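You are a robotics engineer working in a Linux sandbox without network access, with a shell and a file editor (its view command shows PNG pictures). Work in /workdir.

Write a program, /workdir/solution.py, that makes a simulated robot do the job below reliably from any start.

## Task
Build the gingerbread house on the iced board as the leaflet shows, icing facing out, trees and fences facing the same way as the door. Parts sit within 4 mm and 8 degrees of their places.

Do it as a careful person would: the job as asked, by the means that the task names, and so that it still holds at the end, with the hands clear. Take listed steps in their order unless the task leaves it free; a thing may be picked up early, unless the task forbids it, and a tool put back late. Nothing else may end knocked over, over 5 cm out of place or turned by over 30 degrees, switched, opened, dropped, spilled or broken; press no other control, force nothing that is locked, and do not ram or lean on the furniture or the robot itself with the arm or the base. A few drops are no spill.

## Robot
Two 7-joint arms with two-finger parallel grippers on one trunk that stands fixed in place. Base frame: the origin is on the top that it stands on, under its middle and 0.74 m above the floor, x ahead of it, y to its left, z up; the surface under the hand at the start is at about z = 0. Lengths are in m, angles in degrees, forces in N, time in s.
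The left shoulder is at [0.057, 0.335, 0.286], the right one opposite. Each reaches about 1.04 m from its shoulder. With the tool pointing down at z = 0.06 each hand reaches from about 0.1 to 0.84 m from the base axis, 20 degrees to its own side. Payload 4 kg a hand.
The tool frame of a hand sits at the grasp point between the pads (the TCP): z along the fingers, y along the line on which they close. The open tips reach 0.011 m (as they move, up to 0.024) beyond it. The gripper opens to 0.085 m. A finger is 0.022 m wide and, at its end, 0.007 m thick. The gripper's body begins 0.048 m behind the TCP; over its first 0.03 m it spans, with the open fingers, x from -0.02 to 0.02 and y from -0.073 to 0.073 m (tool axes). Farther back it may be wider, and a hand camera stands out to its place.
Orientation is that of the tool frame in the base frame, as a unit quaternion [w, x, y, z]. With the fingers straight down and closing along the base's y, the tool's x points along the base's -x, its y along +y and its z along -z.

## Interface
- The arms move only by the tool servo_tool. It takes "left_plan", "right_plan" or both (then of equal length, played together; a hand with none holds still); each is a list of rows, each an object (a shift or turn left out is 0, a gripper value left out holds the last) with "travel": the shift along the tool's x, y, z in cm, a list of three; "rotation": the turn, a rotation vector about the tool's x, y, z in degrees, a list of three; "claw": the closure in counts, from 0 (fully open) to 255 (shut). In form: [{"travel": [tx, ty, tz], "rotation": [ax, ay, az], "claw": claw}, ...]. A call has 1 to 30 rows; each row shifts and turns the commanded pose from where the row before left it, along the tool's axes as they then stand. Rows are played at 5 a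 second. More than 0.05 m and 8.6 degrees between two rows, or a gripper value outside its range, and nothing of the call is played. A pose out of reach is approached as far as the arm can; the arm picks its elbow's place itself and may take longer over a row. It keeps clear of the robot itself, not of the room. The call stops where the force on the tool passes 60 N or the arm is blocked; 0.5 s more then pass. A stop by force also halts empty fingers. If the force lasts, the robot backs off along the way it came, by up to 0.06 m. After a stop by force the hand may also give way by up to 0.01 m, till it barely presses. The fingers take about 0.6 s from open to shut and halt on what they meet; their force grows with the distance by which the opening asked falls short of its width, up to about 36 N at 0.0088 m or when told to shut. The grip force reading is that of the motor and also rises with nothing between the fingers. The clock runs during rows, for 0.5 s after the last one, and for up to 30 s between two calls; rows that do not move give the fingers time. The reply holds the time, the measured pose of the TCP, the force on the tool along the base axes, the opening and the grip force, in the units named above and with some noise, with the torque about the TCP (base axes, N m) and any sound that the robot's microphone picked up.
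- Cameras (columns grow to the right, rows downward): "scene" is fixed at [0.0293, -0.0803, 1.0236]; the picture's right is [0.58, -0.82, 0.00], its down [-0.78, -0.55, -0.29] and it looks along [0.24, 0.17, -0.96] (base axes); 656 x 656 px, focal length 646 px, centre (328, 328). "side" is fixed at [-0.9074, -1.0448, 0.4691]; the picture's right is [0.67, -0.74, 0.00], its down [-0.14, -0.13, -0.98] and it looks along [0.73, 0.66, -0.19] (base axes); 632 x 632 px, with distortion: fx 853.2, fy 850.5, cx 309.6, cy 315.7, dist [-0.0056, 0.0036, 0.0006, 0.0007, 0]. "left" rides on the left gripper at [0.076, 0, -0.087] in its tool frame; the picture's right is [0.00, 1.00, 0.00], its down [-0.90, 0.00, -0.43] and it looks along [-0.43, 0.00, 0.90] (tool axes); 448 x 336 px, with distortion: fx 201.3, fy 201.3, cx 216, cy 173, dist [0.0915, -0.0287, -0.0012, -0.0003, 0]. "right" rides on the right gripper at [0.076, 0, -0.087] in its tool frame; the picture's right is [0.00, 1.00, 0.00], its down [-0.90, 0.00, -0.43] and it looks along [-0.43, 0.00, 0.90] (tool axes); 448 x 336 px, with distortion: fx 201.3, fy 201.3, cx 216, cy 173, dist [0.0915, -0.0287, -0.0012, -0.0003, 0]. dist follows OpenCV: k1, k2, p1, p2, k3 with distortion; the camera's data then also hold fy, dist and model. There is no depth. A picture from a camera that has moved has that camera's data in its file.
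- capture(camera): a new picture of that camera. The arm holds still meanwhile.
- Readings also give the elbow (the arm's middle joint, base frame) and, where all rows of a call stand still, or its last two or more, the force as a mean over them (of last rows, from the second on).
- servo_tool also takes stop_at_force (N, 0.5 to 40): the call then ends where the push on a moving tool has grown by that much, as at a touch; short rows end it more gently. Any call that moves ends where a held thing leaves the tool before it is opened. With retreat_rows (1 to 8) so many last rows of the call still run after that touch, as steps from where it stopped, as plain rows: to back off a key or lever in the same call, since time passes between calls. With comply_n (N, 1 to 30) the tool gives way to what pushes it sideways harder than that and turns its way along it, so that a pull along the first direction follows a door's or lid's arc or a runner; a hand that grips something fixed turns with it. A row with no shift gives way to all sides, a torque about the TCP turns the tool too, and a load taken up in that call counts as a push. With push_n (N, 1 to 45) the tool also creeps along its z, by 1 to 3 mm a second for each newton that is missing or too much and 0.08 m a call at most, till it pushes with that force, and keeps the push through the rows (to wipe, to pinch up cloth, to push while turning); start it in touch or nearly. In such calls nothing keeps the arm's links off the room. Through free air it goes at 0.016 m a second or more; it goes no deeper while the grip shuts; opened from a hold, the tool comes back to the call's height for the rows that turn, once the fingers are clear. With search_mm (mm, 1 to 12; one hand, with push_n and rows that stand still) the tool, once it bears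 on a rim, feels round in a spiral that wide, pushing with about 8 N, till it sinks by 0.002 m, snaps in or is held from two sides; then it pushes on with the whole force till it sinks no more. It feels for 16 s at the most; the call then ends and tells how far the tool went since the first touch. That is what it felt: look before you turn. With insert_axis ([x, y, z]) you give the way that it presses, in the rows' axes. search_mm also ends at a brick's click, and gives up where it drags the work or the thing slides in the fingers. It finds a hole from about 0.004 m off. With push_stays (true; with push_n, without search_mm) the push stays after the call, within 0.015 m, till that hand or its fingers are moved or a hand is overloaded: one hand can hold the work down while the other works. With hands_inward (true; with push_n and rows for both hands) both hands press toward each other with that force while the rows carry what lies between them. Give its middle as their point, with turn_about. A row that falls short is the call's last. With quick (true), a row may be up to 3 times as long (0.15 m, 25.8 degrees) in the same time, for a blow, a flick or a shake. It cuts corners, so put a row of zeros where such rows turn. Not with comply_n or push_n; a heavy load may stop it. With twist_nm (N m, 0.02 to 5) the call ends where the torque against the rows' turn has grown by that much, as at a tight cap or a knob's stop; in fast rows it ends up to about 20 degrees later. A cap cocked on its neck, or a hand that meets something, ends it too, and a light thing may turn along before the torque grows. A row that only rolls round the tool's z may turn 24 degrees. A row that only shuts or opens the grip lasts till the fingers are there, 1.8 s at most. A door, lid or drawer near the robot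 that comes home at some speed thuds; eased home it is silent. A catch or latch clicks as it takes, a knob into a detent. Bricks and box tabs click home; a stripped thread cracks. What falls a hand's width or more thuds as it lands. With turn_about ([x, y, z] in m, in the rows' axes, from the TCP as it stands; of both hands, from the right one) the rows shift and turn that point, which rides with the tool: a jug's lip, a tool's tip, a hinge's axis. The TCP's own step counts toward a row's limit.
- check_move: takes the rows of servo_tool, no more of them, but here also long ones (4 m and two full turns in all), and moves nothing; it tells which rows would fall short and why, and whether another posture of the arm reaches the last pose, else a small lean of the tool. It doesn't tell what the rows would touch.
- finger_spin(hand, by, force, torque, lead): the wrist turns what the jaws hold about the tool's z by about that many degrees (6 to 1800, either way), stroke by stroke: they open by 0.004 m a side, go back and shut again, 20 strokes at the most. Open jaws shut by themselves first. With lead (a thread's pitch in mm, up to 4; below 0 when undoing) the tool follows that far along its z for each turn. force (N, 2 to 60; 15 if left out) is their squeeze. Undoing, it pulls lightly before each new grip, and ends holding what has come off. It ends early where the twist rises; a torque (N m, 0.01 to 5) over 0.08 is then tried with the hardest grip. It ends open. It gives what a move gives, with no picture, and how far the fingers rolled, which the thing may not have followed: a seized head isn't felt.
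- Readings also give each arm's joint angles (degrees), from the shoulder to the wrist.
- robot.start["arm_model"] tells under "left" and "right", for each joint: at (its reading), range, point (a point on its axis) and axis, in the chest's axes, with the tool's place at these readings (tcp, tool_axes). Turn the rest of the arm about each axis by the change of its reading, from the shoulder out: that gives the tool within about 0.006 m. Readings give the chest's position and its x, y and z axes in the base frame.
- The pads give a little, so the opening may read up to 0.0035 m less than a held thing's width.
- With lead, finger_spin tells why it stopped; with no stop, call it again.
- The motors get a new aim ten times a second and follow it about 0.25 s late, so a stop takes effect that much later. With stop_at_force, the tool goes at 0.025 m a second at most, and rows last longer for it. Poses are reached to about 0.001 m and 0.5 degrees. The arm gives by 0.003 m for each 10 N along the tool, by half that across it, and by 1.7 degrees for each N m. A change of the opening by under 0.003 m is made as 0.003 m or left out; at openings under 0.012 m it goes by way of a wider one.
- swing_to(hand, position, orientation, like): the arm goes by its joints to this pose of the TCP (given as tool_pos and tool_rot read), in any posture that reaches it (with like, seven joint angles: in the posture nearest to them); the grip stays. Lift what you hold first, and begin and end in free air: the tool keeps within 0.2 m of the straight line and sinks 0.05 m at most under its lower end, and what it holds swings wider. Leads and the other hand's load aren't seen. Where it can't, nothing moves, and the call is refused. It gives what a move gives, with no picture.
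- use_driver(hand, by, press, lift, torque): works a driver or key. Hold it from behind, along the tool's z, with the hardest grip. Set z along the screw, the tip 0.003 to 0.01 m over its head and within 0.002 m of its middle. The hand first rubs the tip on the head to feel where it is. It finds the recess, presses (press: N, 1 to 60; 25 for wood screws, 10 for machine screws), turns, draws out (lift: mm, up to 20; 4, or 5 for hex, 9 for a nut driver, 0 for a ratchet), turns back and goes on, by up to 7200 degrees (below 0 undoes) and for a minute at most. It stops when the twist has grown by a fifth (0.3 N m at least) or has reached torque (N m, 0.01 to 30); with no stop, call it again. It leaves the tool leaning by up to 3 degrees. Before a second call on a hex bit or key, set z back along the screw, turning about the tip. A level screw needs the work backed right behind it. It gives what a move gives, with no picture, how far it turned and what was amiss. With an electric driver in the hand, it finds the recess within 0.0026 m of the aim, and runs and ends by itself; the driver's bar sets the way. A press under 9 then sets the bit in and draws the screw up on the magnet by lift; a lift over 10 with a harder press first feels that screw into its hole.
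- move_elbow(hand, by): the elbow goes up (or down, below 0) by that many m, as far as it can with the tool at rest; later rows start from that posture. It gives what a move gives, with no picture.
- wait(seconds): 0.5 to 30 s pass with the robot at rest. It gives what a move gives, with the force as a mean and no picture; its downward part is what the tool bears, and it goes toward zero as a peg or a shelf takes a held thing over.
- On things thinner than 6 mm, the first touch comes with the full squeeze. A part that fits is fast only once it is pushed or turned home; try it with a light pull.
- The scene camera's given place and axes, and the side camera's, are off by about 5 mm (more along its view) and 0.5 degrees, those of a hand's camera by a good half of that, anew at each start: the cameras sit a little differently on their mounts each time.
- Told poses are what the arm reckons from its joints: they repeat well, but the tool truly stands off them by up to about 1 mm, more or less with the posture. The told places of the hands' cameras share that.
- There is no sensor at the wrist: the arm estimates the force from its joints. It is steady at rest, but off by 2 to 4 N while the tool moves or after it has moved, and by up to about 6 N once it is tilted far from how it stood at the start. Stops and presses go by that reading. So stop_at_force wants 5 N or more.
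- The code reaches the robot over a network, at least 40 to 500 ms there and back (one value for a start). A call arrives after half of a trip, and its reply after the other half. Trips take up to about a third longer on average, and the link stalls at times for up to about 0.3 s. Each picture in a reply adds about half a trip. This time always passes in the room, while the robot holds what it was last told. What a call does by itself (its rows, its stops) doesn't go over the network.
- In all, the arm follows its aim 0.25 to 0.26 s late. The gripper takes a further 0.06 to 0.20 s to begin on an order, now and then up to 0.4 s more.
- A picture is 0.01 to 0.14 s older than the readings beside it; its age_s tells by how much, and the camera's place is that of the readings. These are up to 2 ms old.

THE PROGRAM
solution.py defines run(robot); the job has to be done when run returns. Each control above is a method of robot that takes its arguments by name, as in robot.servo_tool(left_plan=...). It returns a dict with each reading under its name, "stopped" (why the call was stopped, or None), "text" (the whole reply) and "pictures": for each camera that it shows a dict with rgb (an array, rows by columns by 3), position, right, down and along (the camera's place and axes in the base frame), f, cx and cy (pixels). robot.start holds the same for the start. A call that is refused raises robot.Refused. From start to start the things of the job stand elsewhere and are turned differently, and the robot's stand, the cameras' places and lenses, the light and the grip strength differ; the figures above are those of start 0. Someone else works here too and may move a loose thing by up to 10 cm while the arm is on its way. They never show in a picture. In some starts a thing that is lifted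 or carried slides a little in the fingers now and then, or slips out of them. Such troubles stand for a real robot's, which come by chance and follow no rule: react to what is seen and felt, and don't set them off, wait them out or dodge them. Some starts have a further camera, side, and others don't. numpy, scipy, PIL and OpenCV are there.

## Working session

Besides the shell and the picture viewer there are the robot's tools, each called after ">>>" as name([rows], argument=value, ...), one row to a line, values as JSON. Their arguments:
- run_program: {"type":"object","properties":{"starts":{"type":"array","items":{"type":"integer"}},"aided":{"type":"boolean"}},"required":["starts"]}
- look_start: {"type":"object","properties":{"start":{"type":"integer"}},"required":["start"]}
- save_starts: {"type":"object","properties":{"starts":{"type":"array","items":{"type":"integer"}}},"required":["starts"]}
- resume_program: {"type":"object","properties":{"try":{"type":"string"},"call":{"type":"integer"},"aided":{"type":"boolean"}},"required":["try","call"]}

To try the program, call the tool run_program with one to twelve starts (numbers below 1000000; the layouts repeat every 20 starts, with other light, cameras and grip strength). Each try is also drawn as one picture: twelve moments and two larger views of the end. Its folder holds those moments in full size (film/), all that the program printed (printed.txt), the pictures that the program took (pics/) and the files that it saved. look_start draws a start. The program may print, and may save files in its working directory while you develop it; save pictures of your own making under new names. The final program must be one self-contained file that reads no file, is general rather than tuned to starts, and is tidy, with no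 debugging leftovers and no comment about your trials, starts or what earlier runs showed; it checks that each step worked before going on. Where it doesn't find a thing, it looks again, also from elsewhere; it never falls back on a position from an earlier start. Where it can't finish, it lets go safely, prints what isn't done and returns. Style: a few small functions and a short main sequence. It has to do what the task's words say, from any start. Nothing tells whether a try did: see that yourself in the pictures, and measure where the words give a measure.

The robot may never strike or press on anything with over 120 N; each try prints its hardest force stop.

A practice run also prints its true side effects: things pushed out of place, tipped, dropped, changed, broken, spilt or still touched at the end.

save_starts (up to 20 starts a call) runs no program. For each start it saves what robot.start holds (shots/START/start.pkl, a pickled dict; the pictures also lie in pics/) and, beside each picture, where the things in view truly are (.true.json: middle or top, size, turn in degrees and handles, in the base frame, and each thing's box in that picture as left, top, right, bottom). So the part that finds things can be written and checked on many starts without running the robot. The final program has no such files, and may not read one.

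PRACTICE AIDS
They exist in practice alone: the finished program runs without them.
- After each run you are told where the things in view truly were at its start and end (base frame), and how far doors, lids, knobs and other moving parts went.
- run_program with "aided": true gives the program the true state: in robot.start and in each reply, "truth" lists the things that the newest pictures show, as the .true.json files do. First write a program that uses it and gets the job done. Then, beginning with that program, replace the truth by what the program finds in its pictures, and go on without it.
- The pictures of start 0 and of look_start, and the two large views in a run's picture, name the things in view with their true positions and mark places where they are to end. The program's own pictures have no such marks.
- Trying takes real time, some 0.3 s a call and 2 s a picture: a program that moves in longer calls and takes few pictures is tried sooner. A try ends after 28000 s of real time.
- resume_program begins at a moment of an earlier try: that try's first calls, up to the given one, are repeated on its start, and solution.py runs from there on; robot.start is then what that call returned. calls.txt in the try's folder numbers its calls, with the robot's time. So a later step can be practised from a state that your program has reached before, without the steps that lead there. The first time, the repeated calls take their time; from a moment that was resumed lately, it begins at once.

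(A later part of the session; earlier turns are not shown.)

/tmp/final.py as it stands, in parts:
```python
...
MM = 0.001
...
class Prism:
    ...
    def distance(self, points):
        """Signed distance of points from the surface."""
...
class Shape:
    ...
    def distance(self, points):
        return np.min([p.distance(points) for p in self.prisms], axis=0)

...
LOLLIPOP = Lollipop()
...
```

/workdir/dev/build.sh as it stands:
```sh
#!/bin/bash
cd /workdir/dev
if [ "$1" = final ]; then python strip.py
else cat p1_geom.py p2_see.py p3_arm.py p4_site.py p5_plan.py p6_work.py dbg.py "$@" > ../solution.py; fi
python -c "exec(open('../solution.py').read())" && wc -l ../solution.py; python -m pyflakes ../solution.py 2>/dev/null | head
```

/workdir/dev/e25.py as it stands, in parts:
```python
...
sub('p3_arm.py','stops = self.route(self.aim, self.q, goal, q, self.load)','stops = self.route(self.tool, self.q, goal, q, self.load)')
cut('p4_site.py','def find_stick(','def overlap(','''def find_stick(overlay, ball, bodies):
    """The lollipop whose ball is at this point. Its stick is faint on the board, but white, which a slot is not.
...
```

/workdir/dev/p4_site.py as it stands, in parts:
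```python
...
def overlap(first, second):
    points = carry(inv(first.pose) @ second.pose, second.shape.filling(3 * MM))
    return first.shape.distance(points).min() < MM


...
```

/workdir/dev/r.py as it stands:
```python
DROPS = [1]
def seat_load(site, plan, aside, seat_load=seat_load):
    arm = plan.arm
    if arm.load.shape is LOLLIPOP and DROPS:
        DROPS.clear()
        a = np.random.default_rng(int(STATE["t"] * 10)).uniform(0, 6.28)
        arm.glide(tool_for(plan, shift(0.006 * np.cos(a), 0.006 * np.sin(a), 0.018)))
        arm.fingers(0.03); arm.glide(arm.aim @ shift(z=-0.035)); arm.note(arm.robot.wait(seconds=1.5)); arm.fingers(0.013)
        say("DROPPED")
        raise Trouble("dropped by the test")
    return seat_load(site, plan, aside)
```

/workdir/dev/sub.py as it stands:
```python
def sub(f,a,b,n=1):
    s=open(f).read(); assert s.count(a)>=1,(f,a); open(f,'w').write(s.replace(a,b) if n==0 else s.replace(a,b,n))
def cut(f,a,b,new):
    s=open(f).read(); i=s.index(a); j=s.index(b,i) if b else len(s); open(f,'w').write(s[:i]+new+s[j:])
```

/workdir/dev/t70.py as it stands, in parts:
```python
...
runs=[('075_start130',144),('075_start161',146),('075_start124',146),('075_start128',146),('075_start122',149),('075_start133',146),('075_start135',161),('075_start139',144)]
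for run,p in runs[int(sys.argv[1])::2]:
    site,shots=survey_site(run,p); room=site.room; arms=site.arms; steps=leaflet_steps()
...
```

```bash
cd /workdir/dev; python - <<'E'
from sub import *
sub('p4_site.py',"return first.shape.distance(points).min() < MM","return first.shape.distance(points).min() < 0")
sub('t70.py',"runs[int(sys.argv[1])::2]","[runs[int(k)] for k in sys.argv[1:]]")
E
(timeout 560 python t70.py 0 > /tmp/a0 2>&1 &  timeout 560 python t70.py 1 > /tmp/a1 2>&1; wait); cat /tmp/a0 /tmp/a1; grep -h "LEAN" ../runs/075*/say.txt | cut -c1-80;  grep -h -B3 -A3 '!!' ../runs/075_start135/say.txt | grep -A12 -B4 "^1026" | cut -c1-200; grep -h -B3 -A3 '^1353.*!!' ../runs/075_start122/say.txt | cut -c1-200; grep -h -B3 -A3 '^1084.*!!' ../runs/075_start124/say.txt | cut -c1-200
```

```text
075_start130 middle [380.36 -55.05  26.23] ball [ 55.15 -11.14  12.07] tip [103.07 -40.97   4.17] 0.25 []
   direct None 0s
   detour None 12s
075_start161 middle [ 201.21 -174.55   26.64] ball [ 51.76 -22.55  10.73] tip [ 12.47 -63.08   2.82] 0.80 []
   direct None 0s
   detour ('left', np.float64(7.3), np.float64(0.006), array([-16.89,  15.37,  38.43])) 22s
1463 #712 p163   LEAN [-0.19  0.83 57.41]
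1560 #649 p158   LEAN [ 0.45  0.16 57.19]
1478 #715 p185   LEAN [ 0.5   0.38 56.69]
1197 #648 p156   LEAN [ 2.55 -0.96 56.96]
1206 #655 p158   LEAN [-0.81  0.6  56.79]
1620 #701 p175   LEAN [-0.8   0.33 57.18]
--
 987 #528 p124   PLACED lollipop [ 125.56 -149.37  -51.38]
 987 #528 p124   plan right cost 9.4 tilt 29 [43.6 -0.  50.4] ypr [180. -53. 180.] [  47.   44.   28.  106.    4.   53. -132.] [ 99.  43.  18. 119.  37.  57.  27.]
1024 #533 p125   refit lollipop [0.  0.3 0.8] ypr [ 0. -0.  0.] 66/66 
1026 #534 p125   !! right stopped in row 2 (right hand): the force on the tool changed by as much as was asked; the commanded pose now lies on the row's line, as far along as the tool got []
1026 #534 p125 TROUBLE the fingers met something beside the lollipop
1121 #577 p140 board [336.2 -80.8  18.9] ypr [-84.4  -0.    0.1] 1935/1935
1121 #577 p140   found fence [ 311.6 -389.4    6.4] ypr [-85.4   0.   -0. ] 0.93 
--
1441 #671 p167   regard lollipop [ 0.4  0.1 -0.3] ypr [ 0.  -0.4  0. ] 61/83 
1441 #671 p167     at [ 0.5 -0.4 17.7] ypr [ 0.1 -0.5 -0.2] F [0.5, -0.6, 0.3] grip 23.3
1445 #675 p167     [poised] [ 0.2  0.8 -0.2] ypr [ 0.2 -0.1 -0.2] F=[0.1, -1.4, 0.1] gap=21.9 grip=24.0
1446 #676 p167   !! right stopped in row 3 (right hand): the force on the tool changed by as much as was asked; the commanded pose now lies on the row's line, as far along as the tool got []
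1446 #676 p167     [in] [0. 0. 0.] ypr [-0.  0. -0.] F=[0.8, -1.5, 0.1] gap=21.9 grip=23.6
1446 #678 p169   board [-0.3 -0.   0. ] ypr [ 0. -0. -0.] [('74/91', '[-0.1 -0.1  0.1] ypr [-0. -0. -0.]'), ('94/94', '[ 0.7  1.2 -0.2] ypr [0. 0. 0.]')]
1446 #678 p169   regard lollipop [-0.7 -0.2 -0.5] ypr [ 0.  -0.4  0.1] 49/68 
--
1448 #681 p171   regard lollipop [-1.2  0.   0.4] ypr [-0.   1.4  0.3] 48/78 
1334 #648 p151     [around] [0.2 0.2 0.8] ypr [-0.2 -0.1 -0.2] F=[-0.1, 0.9, 0.0] gap=80.9 grip=0.0
1335 #649 p151     [shut] [ 0.   0.3 -0.2] ypr [-0.2 -0.  -0.2] F=[-0.7, 0.8, -0.2] gap=67.6 grip=3.3
1337 #650 p151     [lifted] [ 0.3 -0.2 -0.2] ypr [-0.2 -0.  -0.2] F=[-0.7, -0.3, -1.5] gap=67.6 grip=3.3
1353 #655 p151   !! left stopped in row 1 (left hand): the force on the tool changed by as much as was asked; the commanded pose now lies on the row's line, as far along as the tool got []
1354 #656 p151     [open] [0.  0.  0.1] ypr [0. 0. 0.] F=[0.4, -0.6, 0.2] gap=80.0 grip=0.0
1365 #661 p152   refit lollipop [-0.2 -0.7 -0.6] ypr [ 0.   0.  -0.5] 66/66 
1365 #661 p152   plan right cost 9.6 tilt 52 [24.4  0.  65.2] ypr [180. -30. 180.] [  77.   69.    3.   57.   60.   57. -112.] [ 85.  23. -10. 135.  34.  50.  18.]
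1058 #516 p125     [around] [-0.2  0.  -0.2] ypr [ 0.1  0.1 -0.1] F=[-1.5, -0.2, 1.1] gap=37.7 grip=0.1
1060 #517 p125     [shut] [-0.1 -0.  -0.1] ypr [ 0.1 -0.1 -0. ] F=[-1.5, -0.2, 1.3] gap=21.8 grip=25.6
1061 #518 p125     [lifted] [-0.6 -0.6 -0.4] ypr [ 0.1 -0.1 -0. ] F=[-0.5, -0.8, -0.6] gap=21.8 grip=25.3
1084 #522 p125   !! right stopped in row 1 (right hand): the force on the tool changed by as much as was asked; the commanded pose now lies on the row's line, as far along as the tool got []
1086 #523 p125     [open] [ 0.1 -0.   0. ] ypr [-0.  0. -0.] F=[-0.8, -1.3, 3.1] gap=34.0 grip=0.1
1095 #528 p126   refit lollipop [-0.1 -0.5  0. ] ypr [0.  0.  0.3] 66/66 
1095 #528 p126   plan right cost 7.7 tilt 22 [48.  -0.  44.4] ypr [180. -60. 180.] [-37.  41. -47. 128.  34.  51. 144.] [ 90.  47.   5. 119.  61.  63.  16.]
```

```bash
cd /workdir/dev; python - <<'E'
from sub import *
sub('p4_site.py',"return first.shape.distance(points).min() < 0","return first.shape.distance(points).min() < -MM")
E
(timeout 560 python t70.py 0 > /tmp/a0 2>&1 &  timeout 560 python t70.py 1 > /tmp/a1 2>&1; wait); cat /tmp/a0 /tmp/a1; grep -n "overlap(" p?_*.py
```

```text
075_start130 middle [379.75 -16.53  26.35] ball [ 55.06 -11.01  12.15] tip [  8.33 -42.69   4.33] 0.72 []
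   direct None 0s
   detour ('left', np.float64(6.3), np.float64(0.068), array([-17.19, -11.8 ,  35.  ])) 5s
075_start161 middle [ 201.21 -174.55   26.64] ball [ 51.76 -22.55  10.73] tip [ 12.47 -63.08   2.82] 0.80 []
   direct None 0s
   detour ('left', np.float64(7.3), np.float64(0.006), array([-16.89,  15.37,  38.43])) 20s
p4_site.py:34:    return max(found, key=lambda piece: piece.share * (not any(overlap(piece, other) for other in bodies)))
p4_site.py:41:def overlap(first, second):
p4_site.py:175:                if count and piece.share > 0.45 and not any(overlap(piece, other) for other in room.pieces()):
p6_work.py:310:    strays = [other for other in room.loose if other.shape is piece.shape and not overlap(other, piece)]
p6_work.py:314:        room.loose = [other for other in room.loose if not overlap(other, piece)]
```

```bash
cd /workdir/dev; python - <<'E'
from sub import *
sub('p4_site.py',"""def overlap(first, second):
""","""def overlap(first, second):
    \"\"\"Whether two bodies take up the same room; a fallen lollipop may lie hard against another.\"\"\"
""")
sub('p4_site.py',".min() < -MM",".min() < (-MM if first.shape is LOLLIPOP else MM)")
E
./build.sh r.py
```

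```text
2133 ../solution.py
```

>>> run_program(starts=[161,124,128,130,126,127,132,134])

```text
start 161: the program ran to its end; ended at 1823 s after 797 calls; force stops 0; side effects: none; picture: runs/076_start161/film.png
truly, at the start (base frame, m): iced board middle [0.239, -0.138, 0.009], turned -88.0 degrees; door gable middle [0.371, 0.052, 0.059], turned -94.0 degrees; window gable middle [0.381, 0.192, 0.059], turned -94.0 degrees; gingerbread wall middle [0.321, 0.196, 0.038], turned -94.0 degrees; biscuit tree middle [0.289, -0.318, 0.041], turned -85.0 degrees; biscuit fence middle [0.232, -0.352, 0.025], turned -85.0 degrees; gingerbread wall middle [0.311, 0.056, 0.038], turned -94.0 degrees; biscuit tree middle [0.296, -0.394, 0.041], turned -85.0 degrees; biscuit fence middle [0.241, -0.451, 0.025], turned -85.0 degrees; red lollipop middle [0.393, -0.328, 0.008], turned -68.0 degrees; roof slab middle [0.056, 0.182, 0.012], turned -15.0 degrees; roof slab middle [0.184, 0.031, 0.012], turned -77.0 degrees; biscuit chimney middle [0.404, -0.4, 0.019], turned -86.0 degrees; gingerbread leaflet middle [0.529, -0.13, 0.133], turned -90.0 degrees; chilled dough log middle [0.315, -0.55, 0.04], turned -90.0 degrees; biscuit rack middle [0.267, -0.399, 0.009], turned -85.0 degrees
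truly, at the end (base frame, m): iced board middle [0.239, -0.138, 0.009], turned -88.0 degrees; door gable middle [0.228, -0.138, 0.059], turned -88.0 degrees; window gable middle [0.319, -0.135, 0.059], turned 92.0 degrees; gingerbread wall middle [0.275, -0.178, 0.038], turned 2.0 degrees; biscuit tree middle [0.184, -0.073, 0.041], turned -88.0 degrees; biscuit fence middle [0.143, -0.089, 0.025], turned -88.0 degrees; gingerbread wall middle [0.273, -0.095, 0.038], turned -178.0 degrees; biscuit tree middle [0.189, -0.206, 0.041], turned -85.0 degrees; biscuit fence middle [0.146, -0.192, 0.025], turned -88.0 degrees; red lollipop middle [0.188, -0.166, 0.04], turned 124.0 degrees; roof slab middle [0.275, -0.171, 0.098], turned 92.0 degrees; roof slab middle [0.272, -0.102, 0.098], turned -88.0 degrees; biscuit chimney middle [0.274, -0.137, 0.128], turned -88.0 degrees; piston rod middle [0.175, -0.64, 0.05], turned -90.0 degrees; star disc middle [0.175, -0.568, 0.033], turned -90.0 degrees; clear barrel middle [0.315, -0.64, 0.05], turned -90.0 degrees
 606 #258 p71   !! right stopped in row 9 (right hand): the force on the tool changed by as much as was asked;
 606 #258 p71   FELT 0.1 piece z 0.9 [186.   31.4  18.2] ypr [-167.1  -15.  -180. ]
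 726 #326 p81   !! right stopped in row 8 (right hand): the force on the tool changed by as much as was asked;
 726 #326 p81   FELT 0.5 piece z 0.5 [ 56.5 180.5  18.2] ypr [-104.9   15.1  180. ]
lollipop: dropped by the test
1823 #797 p187 cpu 541
The house is built.

start 124: the program ran to its end; ended at 1607 s after 776 calls; force stops 0; side effects: none; picture: runs/076_start124/film.png
truly, at the start (base frame, m): iced board middle [0.391, -0.034, 0.009], turned -85.0 degrees; door gable middle [0.404, 0.189, 0.059], turned -90.0 degrees; window gable middle [0.403, 0.329, 0.059], turned -90.0 degrees; gingerbread wall middle [0.343, 0.328, 0.038], turned -90.0 degrees; biscuit tree middle [0.381, -0.213, 0.041], turned -85.0 degrees; biscuit fence middle [0.324, -0.246, 0.025], turned -85.0 degrees; gingerbread wall middle [0.344, 0.188, 0.038], turned -90.0 degrees; biscuit tree middle [0.388, -0.289, 0.041], turned -85.0 degrees; biscuit fence middle [0.332, -0.346, 0.025], turned -85.0 degrees; red lollipop middle [0.513, -0.325, 0.008], turned 113.0 degrees; roof slab middle [0.242, 0.359, 0.012], turned -156.0 degrees; roof slab middle [0.23, 0.174, 0.012], turned 136.0 degrees; biscuit chimney middle [0.183, -0.325, 0.019], turned 82.0 degrees; biscuit rack middle [0.374, 0.258, 0.009], turned -90.0 degrees; gingerbread leaflet middle [0.629, -0.03, 0.133], turned -90.0 degrees; biscuit rack middle [0.358, -0.294, 0.009], turned -85.0 degrees
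truly, at the end (base frame, m): iced board middle [0.391, -0.034, 0.009], turned -85.0 degrees; door gable middle [0.381, -0.035, 0.059], turned -85.0 degrees; window gable middle [0.471, -0.027, 0.059], turned 95.0 degrees; gingerbread wall middle [0.43, -0.072, 0.038], turned 5.0 degrees; biscuit tree middle [0.334, 0.027, 0.041], turned -85.0 degrees; biscuit fence middle [0.293, 0.01, 0.025], turned -85.0 degrees; gingerbread wall middle [0.422, 0.01, 0.038], turned -175.0 degrees; biscuit tree middle [0.345, -0.104, 0.041], turned -85.0 degrees; biscuit fence middle [0.302, -0.094, 0.025], turned -85.0 degrees; red lollipop middle [0.342, -0.065, 0.04], turned 91.0 degrees; roof slab middle [0.43, -0.065, 0.098], turned -85.0 degrees; roof slab middle [0.424, 0.003, 0.098], turned 95.0 degrees; biscuit chimney middle [0.427, -0.031, 0.128], turned 95.0 degrees; piston rod middle [0.275, -0.54, 0.05], turned -90.0 degrees; star disc middle [0.275, -0.468, 0.033], turned -90.0 degrees; parts holder middle [0.275, -0.5, 0.016], turned -90.0 degrees
 553 #262 p71   !! right stopped in row 8 (right hand): the force on the tool changed by as much as was asked;
 553 #262 p71   FELT 0.5 piece z 0.3 [228.9 171.4  18. ] ypr [  45.7  -15.  -180. ]
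 672 #333 p81   !! right stopped in row 10 (right hand): the force on the tool changed by as much as was asked
 672 #333 p81   FELT 0.6 piece z 0.2 [242.6 357.9  18. ] ypr [ -66.2   15.  -179.9]
lollipop: dropped by the test
1607 #776 p185 cpu 336
The house is built.

start 128: the program ran to its end; ended at 1834 s after 864 calls; force stops 0; side effects: none; picture: runs/076_start128/film.png
truly, at the start (base frame, m): iced board middle [0.362, -0.12, 0.009], turned -89.0 degrees; door gable middle [0.464, 0.089, 0.059], turned -91.0 degrees; window gable middle [0.466, 0.229, 0.059], turned -91.0 degrees; gingerbread wall middle [0.406, 0.23, 0.038], turned -91.0 degrees; biscuit tree middle [0.415, -0.282, 0.041], turned -90.0 degrees; biscuit fence middle [0.355, -0.31, 0.025], turned -90.0 degrees; gingerbread wall middle [0.404, 0.09, 0.038], turned -91.0 degrees; biscuit tree middle [0.415, -0.358, 0.041], turned -90.0 degrees; biscuit fence middle [0.355, -0.41, 0.025], turned -90.0 degrees; red lollipop middle [0.195, -0.311, 0.008], turned -103.0 degrees; roof slab middle [0.185, 0.226, 0.012], turned -18.0 degrees; roof slab middle [0.134, 0.051, 0.012], turned 63.0 degrees; biscuit chimney middle [0.484, -0.28, 0.019], turned -174.0 degrees; gingerbread leaflet middle [0.617, -0.174, 0.133], turned -91.0 degrees; biscuit rack middle [0.385, -0.36, 0.009], turned -90.0 degrees; biscuit rack middle [0.435, 0.159, 0.009], turned -91.0 degrees
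truly, at the end (base frame, m): iced board middle [0.362, -0.12, 0.009], turned -89.0 degrees; door gable middle [0.352, -0.119, 0.059], turned -89.0 degrees; window gable middle [0.442, -0.118, 0.059], turned 91.0 degrees; gingerbread wall middle [0.398, -0.16, 0.038], turned 1.0 degrees; biscuit tree middle [0.309, -0.055, 0.041], turned -89.0 degrees; biscuit fence middle [0.267, -0.07, 0.025], turned -88.0 degrees; gingerbread wall middle [0.396, -0.077, 0.038], turned -178.0 degrees; biscuit tree middle [0.312, -0.187, 0.041], turned -89.0 degrees; biscuit fence middle [0.269, -0.174, 0.025], turned -89.0 degrees; red lollipop middle [0.311, -0.147, 0.04], turned 118.0 degrees; roof slab middle [0.398, -0.153, 0.098], turned 91.0 degrees; roof slab middle [0.396, -0.084, 0.098], turned 91.0 degrees; biscuit chimney middle [0.395, -0.118, 0.128], turned -89.0 degrees; piston rod middle [0.275, -0.64, 0.05], turned -90.0 degrees; star disc middle [0.275, -0.568, 0.033], turned -90.0 degrees; parts holder middle [0.275, -0.6, 0.016], turned -90.0 degrees
 505 #245 p71   !! left stopped in row 7 (left hand): the force on the tool changed by as much as was asked; t
 505 #245 p71   FELT 0.3 piece z 0.8 [135.   50.3  18.3] ypr [ -27.1   15.1 -180. ]
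 613 #311 p81   !! right stopped in row 10 (right hand): the force on the tool changed by as much as was asked
 613 #311 p81   FELT 0.0 piece z 1.0 [182.9 226.2  18.2] ypr [-107.8   15.1 -180. ]
lollipop: dropped by the test
left fence: no hand can get a close look
left fence: no hand can get a close look
1834 #864 p220 cpu 532
The house is built.

start 130: the program ran to its end; ended at 1582 s after 773 calls; force stops 0; side effects: none; picture: runs/076_start130/film.png
truly, at the start (base frame, m): iced board middle [0.404, 0.02, 0.009], turned -90.0 degrees; door gable middle [0.453, 0.205, 0.059], turned -91.0 degrees; window gable middle [0.456, 0.345, 0.059], turned -91.0 degrees; gingerbread wall middle [0.396, 0.347, 0.038], turned -91.0 degrees; biscuit tree middle [0.405, -0.136, 0.041], turned -104.0 degrees; biscuit fence middle [0.34, -0.148, 0.025], turned -104.0 degrees; gingerbread wall middle [0.393, 0.207, 0.038], turned -91.0 degrees; biscuit tree middle [0.386, -0.209, 0.041], turned -104.0 degrees; biscuit fence middle [0.315, -0.245, 0.025], turned -104.0 degrees; red lollipop middle [0.349, -0.359, 0.008], turned -11.0 degrees; roof slab middle [0.226, 0.352, 0.012], turned -136.0 degrees; roof slab middle [0.134, 0.179, 0.012], turned -106.0 degrees; biscuit chimney middle [0.475, -0.339, 0.019], turned 5.0 degrees; chilled dough log middle [0.415, -0.4, 0.04], turned -90.0 degrees; biscuit rack middle [0.357, -0.204, 0.009], turned -104.0 degrees; clear barrel middle [0.415, -0.49, 0.05], turned -90.0 degrees
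truly, at the end (base frame, m): iced board middle [0.404, 0.02, 0.009], turned -90.0 degrees; door gable middle [0.394, 0.02, 0.059], turned -90.0 degrees; window gable middle [0.484, 0.02, 0.059], turned 90.0 degrees; gingerbread wall middle [0.439, -0.021, 0.038], turned 0.0 degrees; biscuit tree middle [0.352, 0.085, 0.041], turned -90.0 degrees; biscuit fence middle [0.31, 0.073, 0.025], turned -90.0 degrees; gingerbread wall middle [0.439, 0.062, 0.038], turned -180.0 degrees; biscuit tree middle [0.352, -0.046, 0.041], turned -90.0 degrees; biscuit fence middle [0.31, -0.031, 0.025], turned -90.0 degrees; red lollipop middle [0.352, -0.006, 0.04], turned 38.0 degrees; roof slab middle [0.438, -0.015, 0.098], turned -90.0 degrees; roof slab middle [0.439, 0.054, 0.098], turned 90.0 degrees; biscuit chimney middle [0.439, 0.02, 0.128], turned 90.0 degrees; piston rod middle [0.275, -0.49, 0.05], turned -90.0 degrees; white piston middle [0.275, -0.73, 0.014], turned -90.0 degrees; press foot middle [0.365, -0.62, 0.013], turned -90.0 degrees
 534 #255 p71   !! right stopped in row 8 (right hand): the force on the tool changed by as much as was asked;
 534 #255 p71   FELT 1.4 piece z -0.3 [134.1 178.9  18.3] ypr [164.2 -15.  180. ]
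 654 #328 p81   !! right stopped in row 8 (right hand): the force on the tool changed by as much as was asked;
 654 #328 p81   FELT 1.6 piece z -0.3 [226.4 351.1  18.6] ypr [-46.   15.4 180. ]
lollipop: dropped by the test
1582 #773 p185 cpu 263
The house is built.

start 126: the program ran to its end; ended at 1502 s after 758 calls; force stops 0; side effects: none; picture: runs/076_start126/film.png
truly, at the start (base frame, m): iced board middle [0.4, -0.019, 0.009], turned -88.0 degrees; door gable middle [0.468, 0.196, 0.059], turned -94.0 degrees; window gable middle [0.478, 0.336, 0.059], turned -94.0 degrees; gingerbread wall middle [0.418, 0.34, 0.038], turned -94.0 degrees; biscuit tree middle [0.39, -0.171, 0.041], turned -83.0 degrees; biscuit fence middle [0.334, -0.206, 0.025], turned -83.0 degrees; gingerbread wall middle [0.408, 0.2, 0.038], turned -94.0 degrees; biscuit tree middle [0.4, -0.246, 0.041], turned -83.0 degrees; biscuit fence middle [0.347, -0.305, 0.025], turned -83.0 degrees; red lollipop middle [0.515, -0.367, 0.008], turned -70.0 degrees; roof slab middle [0.208, 0.293, 0.012], turned 158.0 degrees; roof slab middle [0.275, 0.15, 0.012], turned -93.0 degrees; biscuit chimney middle [0.224, -0.209, 0.019], turned 50.0 degrees; gingerbread leaflet middle [0.628, 0.01, 0.133], turned -90.0 degrees; biscuit rack middle [0.443, 0.268, 0.009], turned -94.0 degrees; biscuit rack middle [0.37, -0.252, 0.009], turned -83.0 degrees
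truly, at the end (base frame, m): iced board middle [0.4, -0.019, 0.009], turned -88.0 degrees; door gable middle [0.39, -0.019, 0.059], turned -88.0 degrees; window gable middle [0.481, -0.016, 0.059], turned 92.0 degrees; gingerbread wall middle [0.438, -0.059, 0.038], turned 2.0 degrees; biscuit tree middle [0.346, 0.045, 0.041], turned -88.0 degrees; biscuit fence middle [0.304, 0.031, 0.025], turned -88.0 degrees; gingerbread wall middle [0.434, 0.024, 0.038], turned -178.0 degrees; biscuit tree middle [0.351, -0.087, 0.041], turned -88.0 degrees; biscuit fence middle [0.308, -0.073, 0.025], turned -88.0 degrees; red lollipop middle [0.35, -0.047, 0.04], turned -126.0 degrees; roof slab middle [0.437, -0.052, 0.098], turned 92.0 degrees; roof slab middle [0.434, 0.017, 0.098], turned -88.0 degrees; biscuit chimney middle [0.435, -0.018, 0.128], turned 92.0 degrees; piston rod middle [0.275, -0.54, 0.05], turned -90.0 degrees; star disc middle [0.275, -0.468, 0.033], turned -90.0 degrees; parts holder middle [0.275, -0.5, 0.016], turned -90.0 degrees
 538 #262 p71   !! right stopped in row 9 (right hand): the force on the tool changed by as much as was asked;
 538 #262 p71   FELT 0.2 piece z 0.7 [273.9 151.4  18.2] ypr [ -3.  -14.8 179.8]
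 645 #328 p81   !! right stopped in row 10 (right hand): the force on the tool changed by as much as was asked
 645 #328 p81   FELT 0.2 piece z 0.6 [207.2 292.9  15.8] ypr [ 67.3   0.  180. ]
lollipop: dropped by the test
1502 #758 p185 cpu 189
The house is built.

start 127: the program ran to its end; ended at 1469 s after 732 calls; force stops 0; side effects: none; picture: runs/076_start127/film.png
truly, at the start (base frame, m): iced board middle [0.35, 0.03, 0.009], turned -88.0 degrees; door gable middle [0.371, 0.221, 0.059], turned -101.0 degrees; window gable middle [0.399, 0.358, 0.059], turned -101.0 degrees; gingerbread wall middle [0.34, 0.37, 0.038], turned -101.0 degrees; biscuit tree middle [0.389, -0.113, 0.041], turned -84.0 degrees; biscuit fence middle [0.332, -0.147, 0.025], turned -84.0 degrees; gingerbread wall middle [0.313, 0.232, 0.038], turned -101.0 degrees; biscuit tree middle [0.397, -0.188, 0.041], turned -84.0 degrees; biscuit fence middle [0.343, -0.247, 0.025], turned -84.0 degrees; red lollipop middle [0.111, -0.09, 0.008], turned 142.0 degrees; roof slab middle [0.198, 0.38, 0.012], turned -83.0 degrees; roof slab middle [0.062, 0.119, 0.012], turned 96.0 degrees; biscuit chimney middle [0.143, -0.237, 0.019], turned -171.0 degrees; gingerbread leaflet middle [0.579, 0.066, 0.133], turned -91.0 degrees; biscuit rack middle [0.368, -0.194, 0.009], turned -84.0 degrees; biscuit rack middle [0.356, 0.295, 0.009], turned -101.0 degrees
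truly, at the end (base frame, m): iced board middle [0.35, 0.029, 0.009], turned -88.0 degrees; door gable middle [0.34, 0.029, 0.059], turned -88.0 degrees; window gable middle [0.43, 0.031, 0.059], turned 92.0 degrees; gingerbread wall middle [0.386, -0.011, 0.038], turned 2.0 degrees; biscuit tree middle [0.296, 0.093, 0.041], turned -88.0 degrees; biscuit fence middle [0.254, 0.078, 0.025], turned -88.0 degrees; gingerbread wall middle [0.383, 0.072, 0.038], turned -178.0 degrees; biscuit tree middle [0.3, -0.039, 0.041], turned -88.0 degrees; biscuit fence middle [0.258, -0.026, 0.025], turned -88.0 degrees; red lollipop middle [0.301, 0.003, 0.04], turned 48.0 degrees; roof slab middle [0.385, -0.004, 0.098], turned 91.0 degrees; roof slab middle [0.382, 0.064, 0.098], turned -89.0 degrees; biscuit chimney middle [0.385, 0.03, 0.128], turned -89.0 degrees; piston rod middle [0.225, -0.49, 0.05], turned -90.0 degrees; press foot middle [0.315, -0.62, 0.013], turned -90.0 degrees; white piston middle [0.225, -0.73, 0.014], turned -90.0 degrees
 537 #255 p71   !! right stopped in row 7 (right hand): the force on the tool changed by as much as was asked;
 537 #255 p71   FELT 0.5 piece z 0.5 [ 63.3 120.1  18.4] ypr [  6.3  15.1 179.8]
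 637 #320 p81   !! left stopped in row 7 (left hand): the force on the tool changed by as much as was asked; t
 637 #320 p81   FELT 0.1 piece z 0.6 [202.  380.5  19. ] ypr [   7.4   30.  -179.9]
lollipop: dropped by the test
1469 #732 p185 cpu 272
The house is built.

start 132: the program ran to its end; ended at 2411 s after 1274 calls; force stops 0; side effects: none; picture: runs/076_start132/film.png
truly, at the start (base frame, m): iced board middle [0.29, 0.116, 0.009], turned -85.0 degrees; door gable middle [0.41, 0.31, 0.059], turned -90.0 degrees; window gable middle [0.41, 0.45, 0.059], turned -90.0 degrees; gingerbread wall middle [0.35, 0.45, 0.038], turned -90.0 degrees; biscuit tree middle [0.295, -0.061, 0.041], turned -100.0 degrees; biscuit fence middle [0.231, -0.079, 0.025], turned -100.0 degrees; gingerbread wall middle [0.35, 0.31, 0.038], turned -90.0 degrees; biscuit tree middle [0.282, -0.136, 0.041], turned -100.0 degrees; biscuit fence middle [0.214, -0.177, 0.025], turned -100.0 degrees; red lollipop middle [0.091, -0.003, 0.008], turned -165.0 degrees; roof slab middle [0.083, 0.474, 0.012], turned 154.0 degrees; roof slab middle [0.251, 0.278, 0.012], turned -85.0 degrees; biscuit chimney middle [0.137, -0.137, 0.019], turned 9.0 degrees; biscuit rack middle [0.38, 0.38, 0.009], turned -90.0 degrees; gingerbread leaflet middle [0.553, 0.067, 0.133], turned -90.0 degrees; biscuit rack middle [0.252, -0.133, 0.009], turned -100.0 degrees
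truly, at the end (base frame, m): iced board middle [0.29, 0.116, 0.009], turned -85.0 degrees; door gable middle [0.28, 0.115, 0.059], turned -85.0 degrees; window gable middle [0.37, 0.123, 0.059], turned 95.0 degrees; gingerbread wall middle [0.329, 0.078, 0.038], turned 5.0 degrees; biscuit tree middle [0.232, 0.177, 0.041], turned -85.0 degrees; biscuit fence middle [0.191, 0.159, 0.025], turned -85.0 degrees; gingerbread wall middle [0.322, 0.161, 0.038], turned -175.0 degrees; biscuit tree middle [0.245, 0.045, 0.041], turned -85.0 degrees; biscuit fence middle [0.202, 0.055, 0.025], turned -85.0 degrees; red lollipop middle [0.241, 0.085, 0.04], turned -104.0 degrees; roof slab middle [0.328, 0.084, 0.098], turned -85.0 degrees; roof slab middle [0.322, 0.153, 0.098], turned -85.0 degrees; biscuit chimney middle [0.326, 0.119, 0.128], turned 95.0 degrees; white piston middle [0.225, -0.63, 0.014], turned -90.0 degrees; press foot middle [0.315, -0.52, 0.013], turned -90.0 degrees; black cross handle middle [0.395, -0.68, 0.008], turned -90.0 degrees
 row 3 (right hand): the force on the tool changed by as much as was asked
1703 #829 p245   !! right stopped in row 3 (right hand): the force on the tool changed by as much as was asked
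1716 #842 p251   !! right stopped in row 3 (right hand): the force on the tool changed by as much as was asked
1719 #845 p253   !! right stopped in row 3 (right hand): the force on the tool changed by as much as was asked
1732 #858 p259   !! right stopped in row 3 (right hand): the force on the tool changed by as much as was asked
1734 #861 p261   !! right stopped in row 3 (right hand): the force on the tool changed by as much as was asked
1746 #874 p267   !! right stopped in row 3 (right hand): the force on the tool changed by as much as was asked
1749 #877 p269   !! right stopped in row 3 (right hand): the force on the tool changed by as much as was asked
1762 #890 p275   !! right stopped in row 3 (right hand): the force on the tool changed by as much as was asked
1765 #893 p277   !! right stopped in row 3 (right hand): the force on the tool changed by as much as was asked
1778 #906 p283   !! right stopped in row 3 (right hand): the force on the tool changed by as much as was asked
1781 #909 p285   !! right stopped in row 3 (right hand): the force on the tool changed by as much as was asked
1821 #949 p301   !! right stopped in row 4 (right hand): the force on the tool changed by as much as was asked
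1832 #959 p305   !! right stopped in row 4 (right hand): the force on the tool changed by as much as was asked
1842 #969 p309   !! right stopped in row 4 (right hand): the force on the tool changed by as much as was asked
1852 #979 p313   !! right stopped in row 4 (right hand): the force on the tool changed by as much as was asked
1872 #999 p321   !! right stopped in row 4 (right hand): the force on the tool changed by as much as was asked
1882 #1009 p325   !! right stopped in row 4 (right hand): the force on the tool changed by as much as was aske
1902 #1029 p333   !! right stopped in row 4 (right hand): the force on the tool changed by as much as was aske
1922 #1049 p341   !! right stopped in row 4 (right hand): the force on the tool changed by as much as was aske
1956 #1082 p355   !! right stopped in row 3 (right hand): the force on the tool changed by as much as was aske
1958 #1085 p357   !! right stopped in row 3 (right hand): the force on the tool changed by as much as was aske
lollipop: the lollipop does not go into its place
2411 #1274 p413 cpu 494
The house is built.

start 134: the program ran to its end; ended at 1704 s after 888 calls; force stops 0; side effects: none; picture: runs/076_start134/film.png
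truly, at the start (base frame, m): iced board middle [0.326, 0.03, 0.009], turned -91.0 degrees; door gable middle [0.429, 0.234, 0.059], turned -86.0 degrees; window gable middle [0.418, 0.374, 0.059], turned -86.0 degrees; gingerbread wall middle [0.358, 0.369, 0.038], turned -86.0 degrees; biscuit tree middle [0.359, -0.165, 0.041], turned -91.0 degrees; biscuit fence middle [0.298, -0.193, 0.025], turned -91.0 degrees; gingerbread wall middle [0.369, 0.23, 0.038], turned -86.0 degrees; biscuit tree middle [0.358, -0.241, 0.041], turned -91.0 degrees; biscuit fence middle [0.297, -0.293, 0.025], turned -91.0 degrees; red lollipop middle [0.101, -0.151, 0.008], turned -95.0 degrees; roof slab middle [0.215, 0.366, 0.012], turned -98.0 degrees; roof slab middle [0.154, 0.215, 0.012], turned -84.0 degrees; biscuit chimney middle [0.12, 0.089, 0.019], turned 106.0 degrees; gingerbread leaflet middle [0.577, -0.068, 0.133], turned -91.0 degrees; biscuit rack middle [0.393, 0.302, 0.009], turned -86.0 degrees; biscuit rack middle [0.328, -0.243, 0.009], turned -91.0 degrees
truly, at the end (base frame, m): iced board middle [0.326, 0.023, 0.009], turned -93.0 degrees; door gable middle [0.316, 0.024, 0.059], turned -93.0 degrees; window gable middle [0.406, 0.018, 0.059], turned 87.0 degrees; gingerbread wall middle [0.358, -0.02, 0.038], turned -3.0 degrees; biscuit tree middle [0.278, 0.092, 0.041], turned -93.0 degrees; biscuit fence middle [0.235, 0.081, 0.025], turned -93.0 degrees; gingerbread wall middle [0.363, 0.063, 0.038], turned 177.0 degrees; biscuit tree middle [0.27, -0.04, 0.041], turned -93.0 degrees; biscuit fence middle [0.229, -0.022, 0.025], turned -93.0 degrees; red lollipop middle [0.273, 0.0, 0.04], turned 38.0 degrees; roof slab middle [0.359, -0.013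, 0.098], turned 86.0 degrees; roof slab middle [0.363, 0.055, 0.098], turned 86.0 degrees; biscuit chimney middle [0.361, 0.021, 0.128], turned 86.0 degrees; piston rod middle [0.225, -0.49, 0.05], turned -90.0 degrees; press foot middle [0.315, -0.62, 0.013], turned -90.0 degrees; white piston middle [0.225, -0.73, 0.014], turned -90.0 degrees
 326 #174 p50   !! right stopped in row 1 (right hand): the held thing left the tool; the commanded pose is no
left wall: the right arm was stopped: stopped in row 1 (right hand): the held thing left the tool; the commanded pose is now the measured one
 695 #352 p94   !! right stopped in row 10 (right hand): the force on the tool changed by as much as was asked
 695 #352 p94   FELT -0.0 piece z 1.0 [155.2 214.3  17.9] ypr [  5.8  15.  179.9]
 803 #421 p104   !! left stopped in row 6 (left hand): the force on the tool changed by as much as was asked; 
 803 #421 p104   FELT 0.1 piece z 0.9 [218.1 364.9  19.3] ypr [  -8.3   30.3 -180. ]
lollipop: dropped by the test
1704 #888 p210 cpu 343
The house is built.
```

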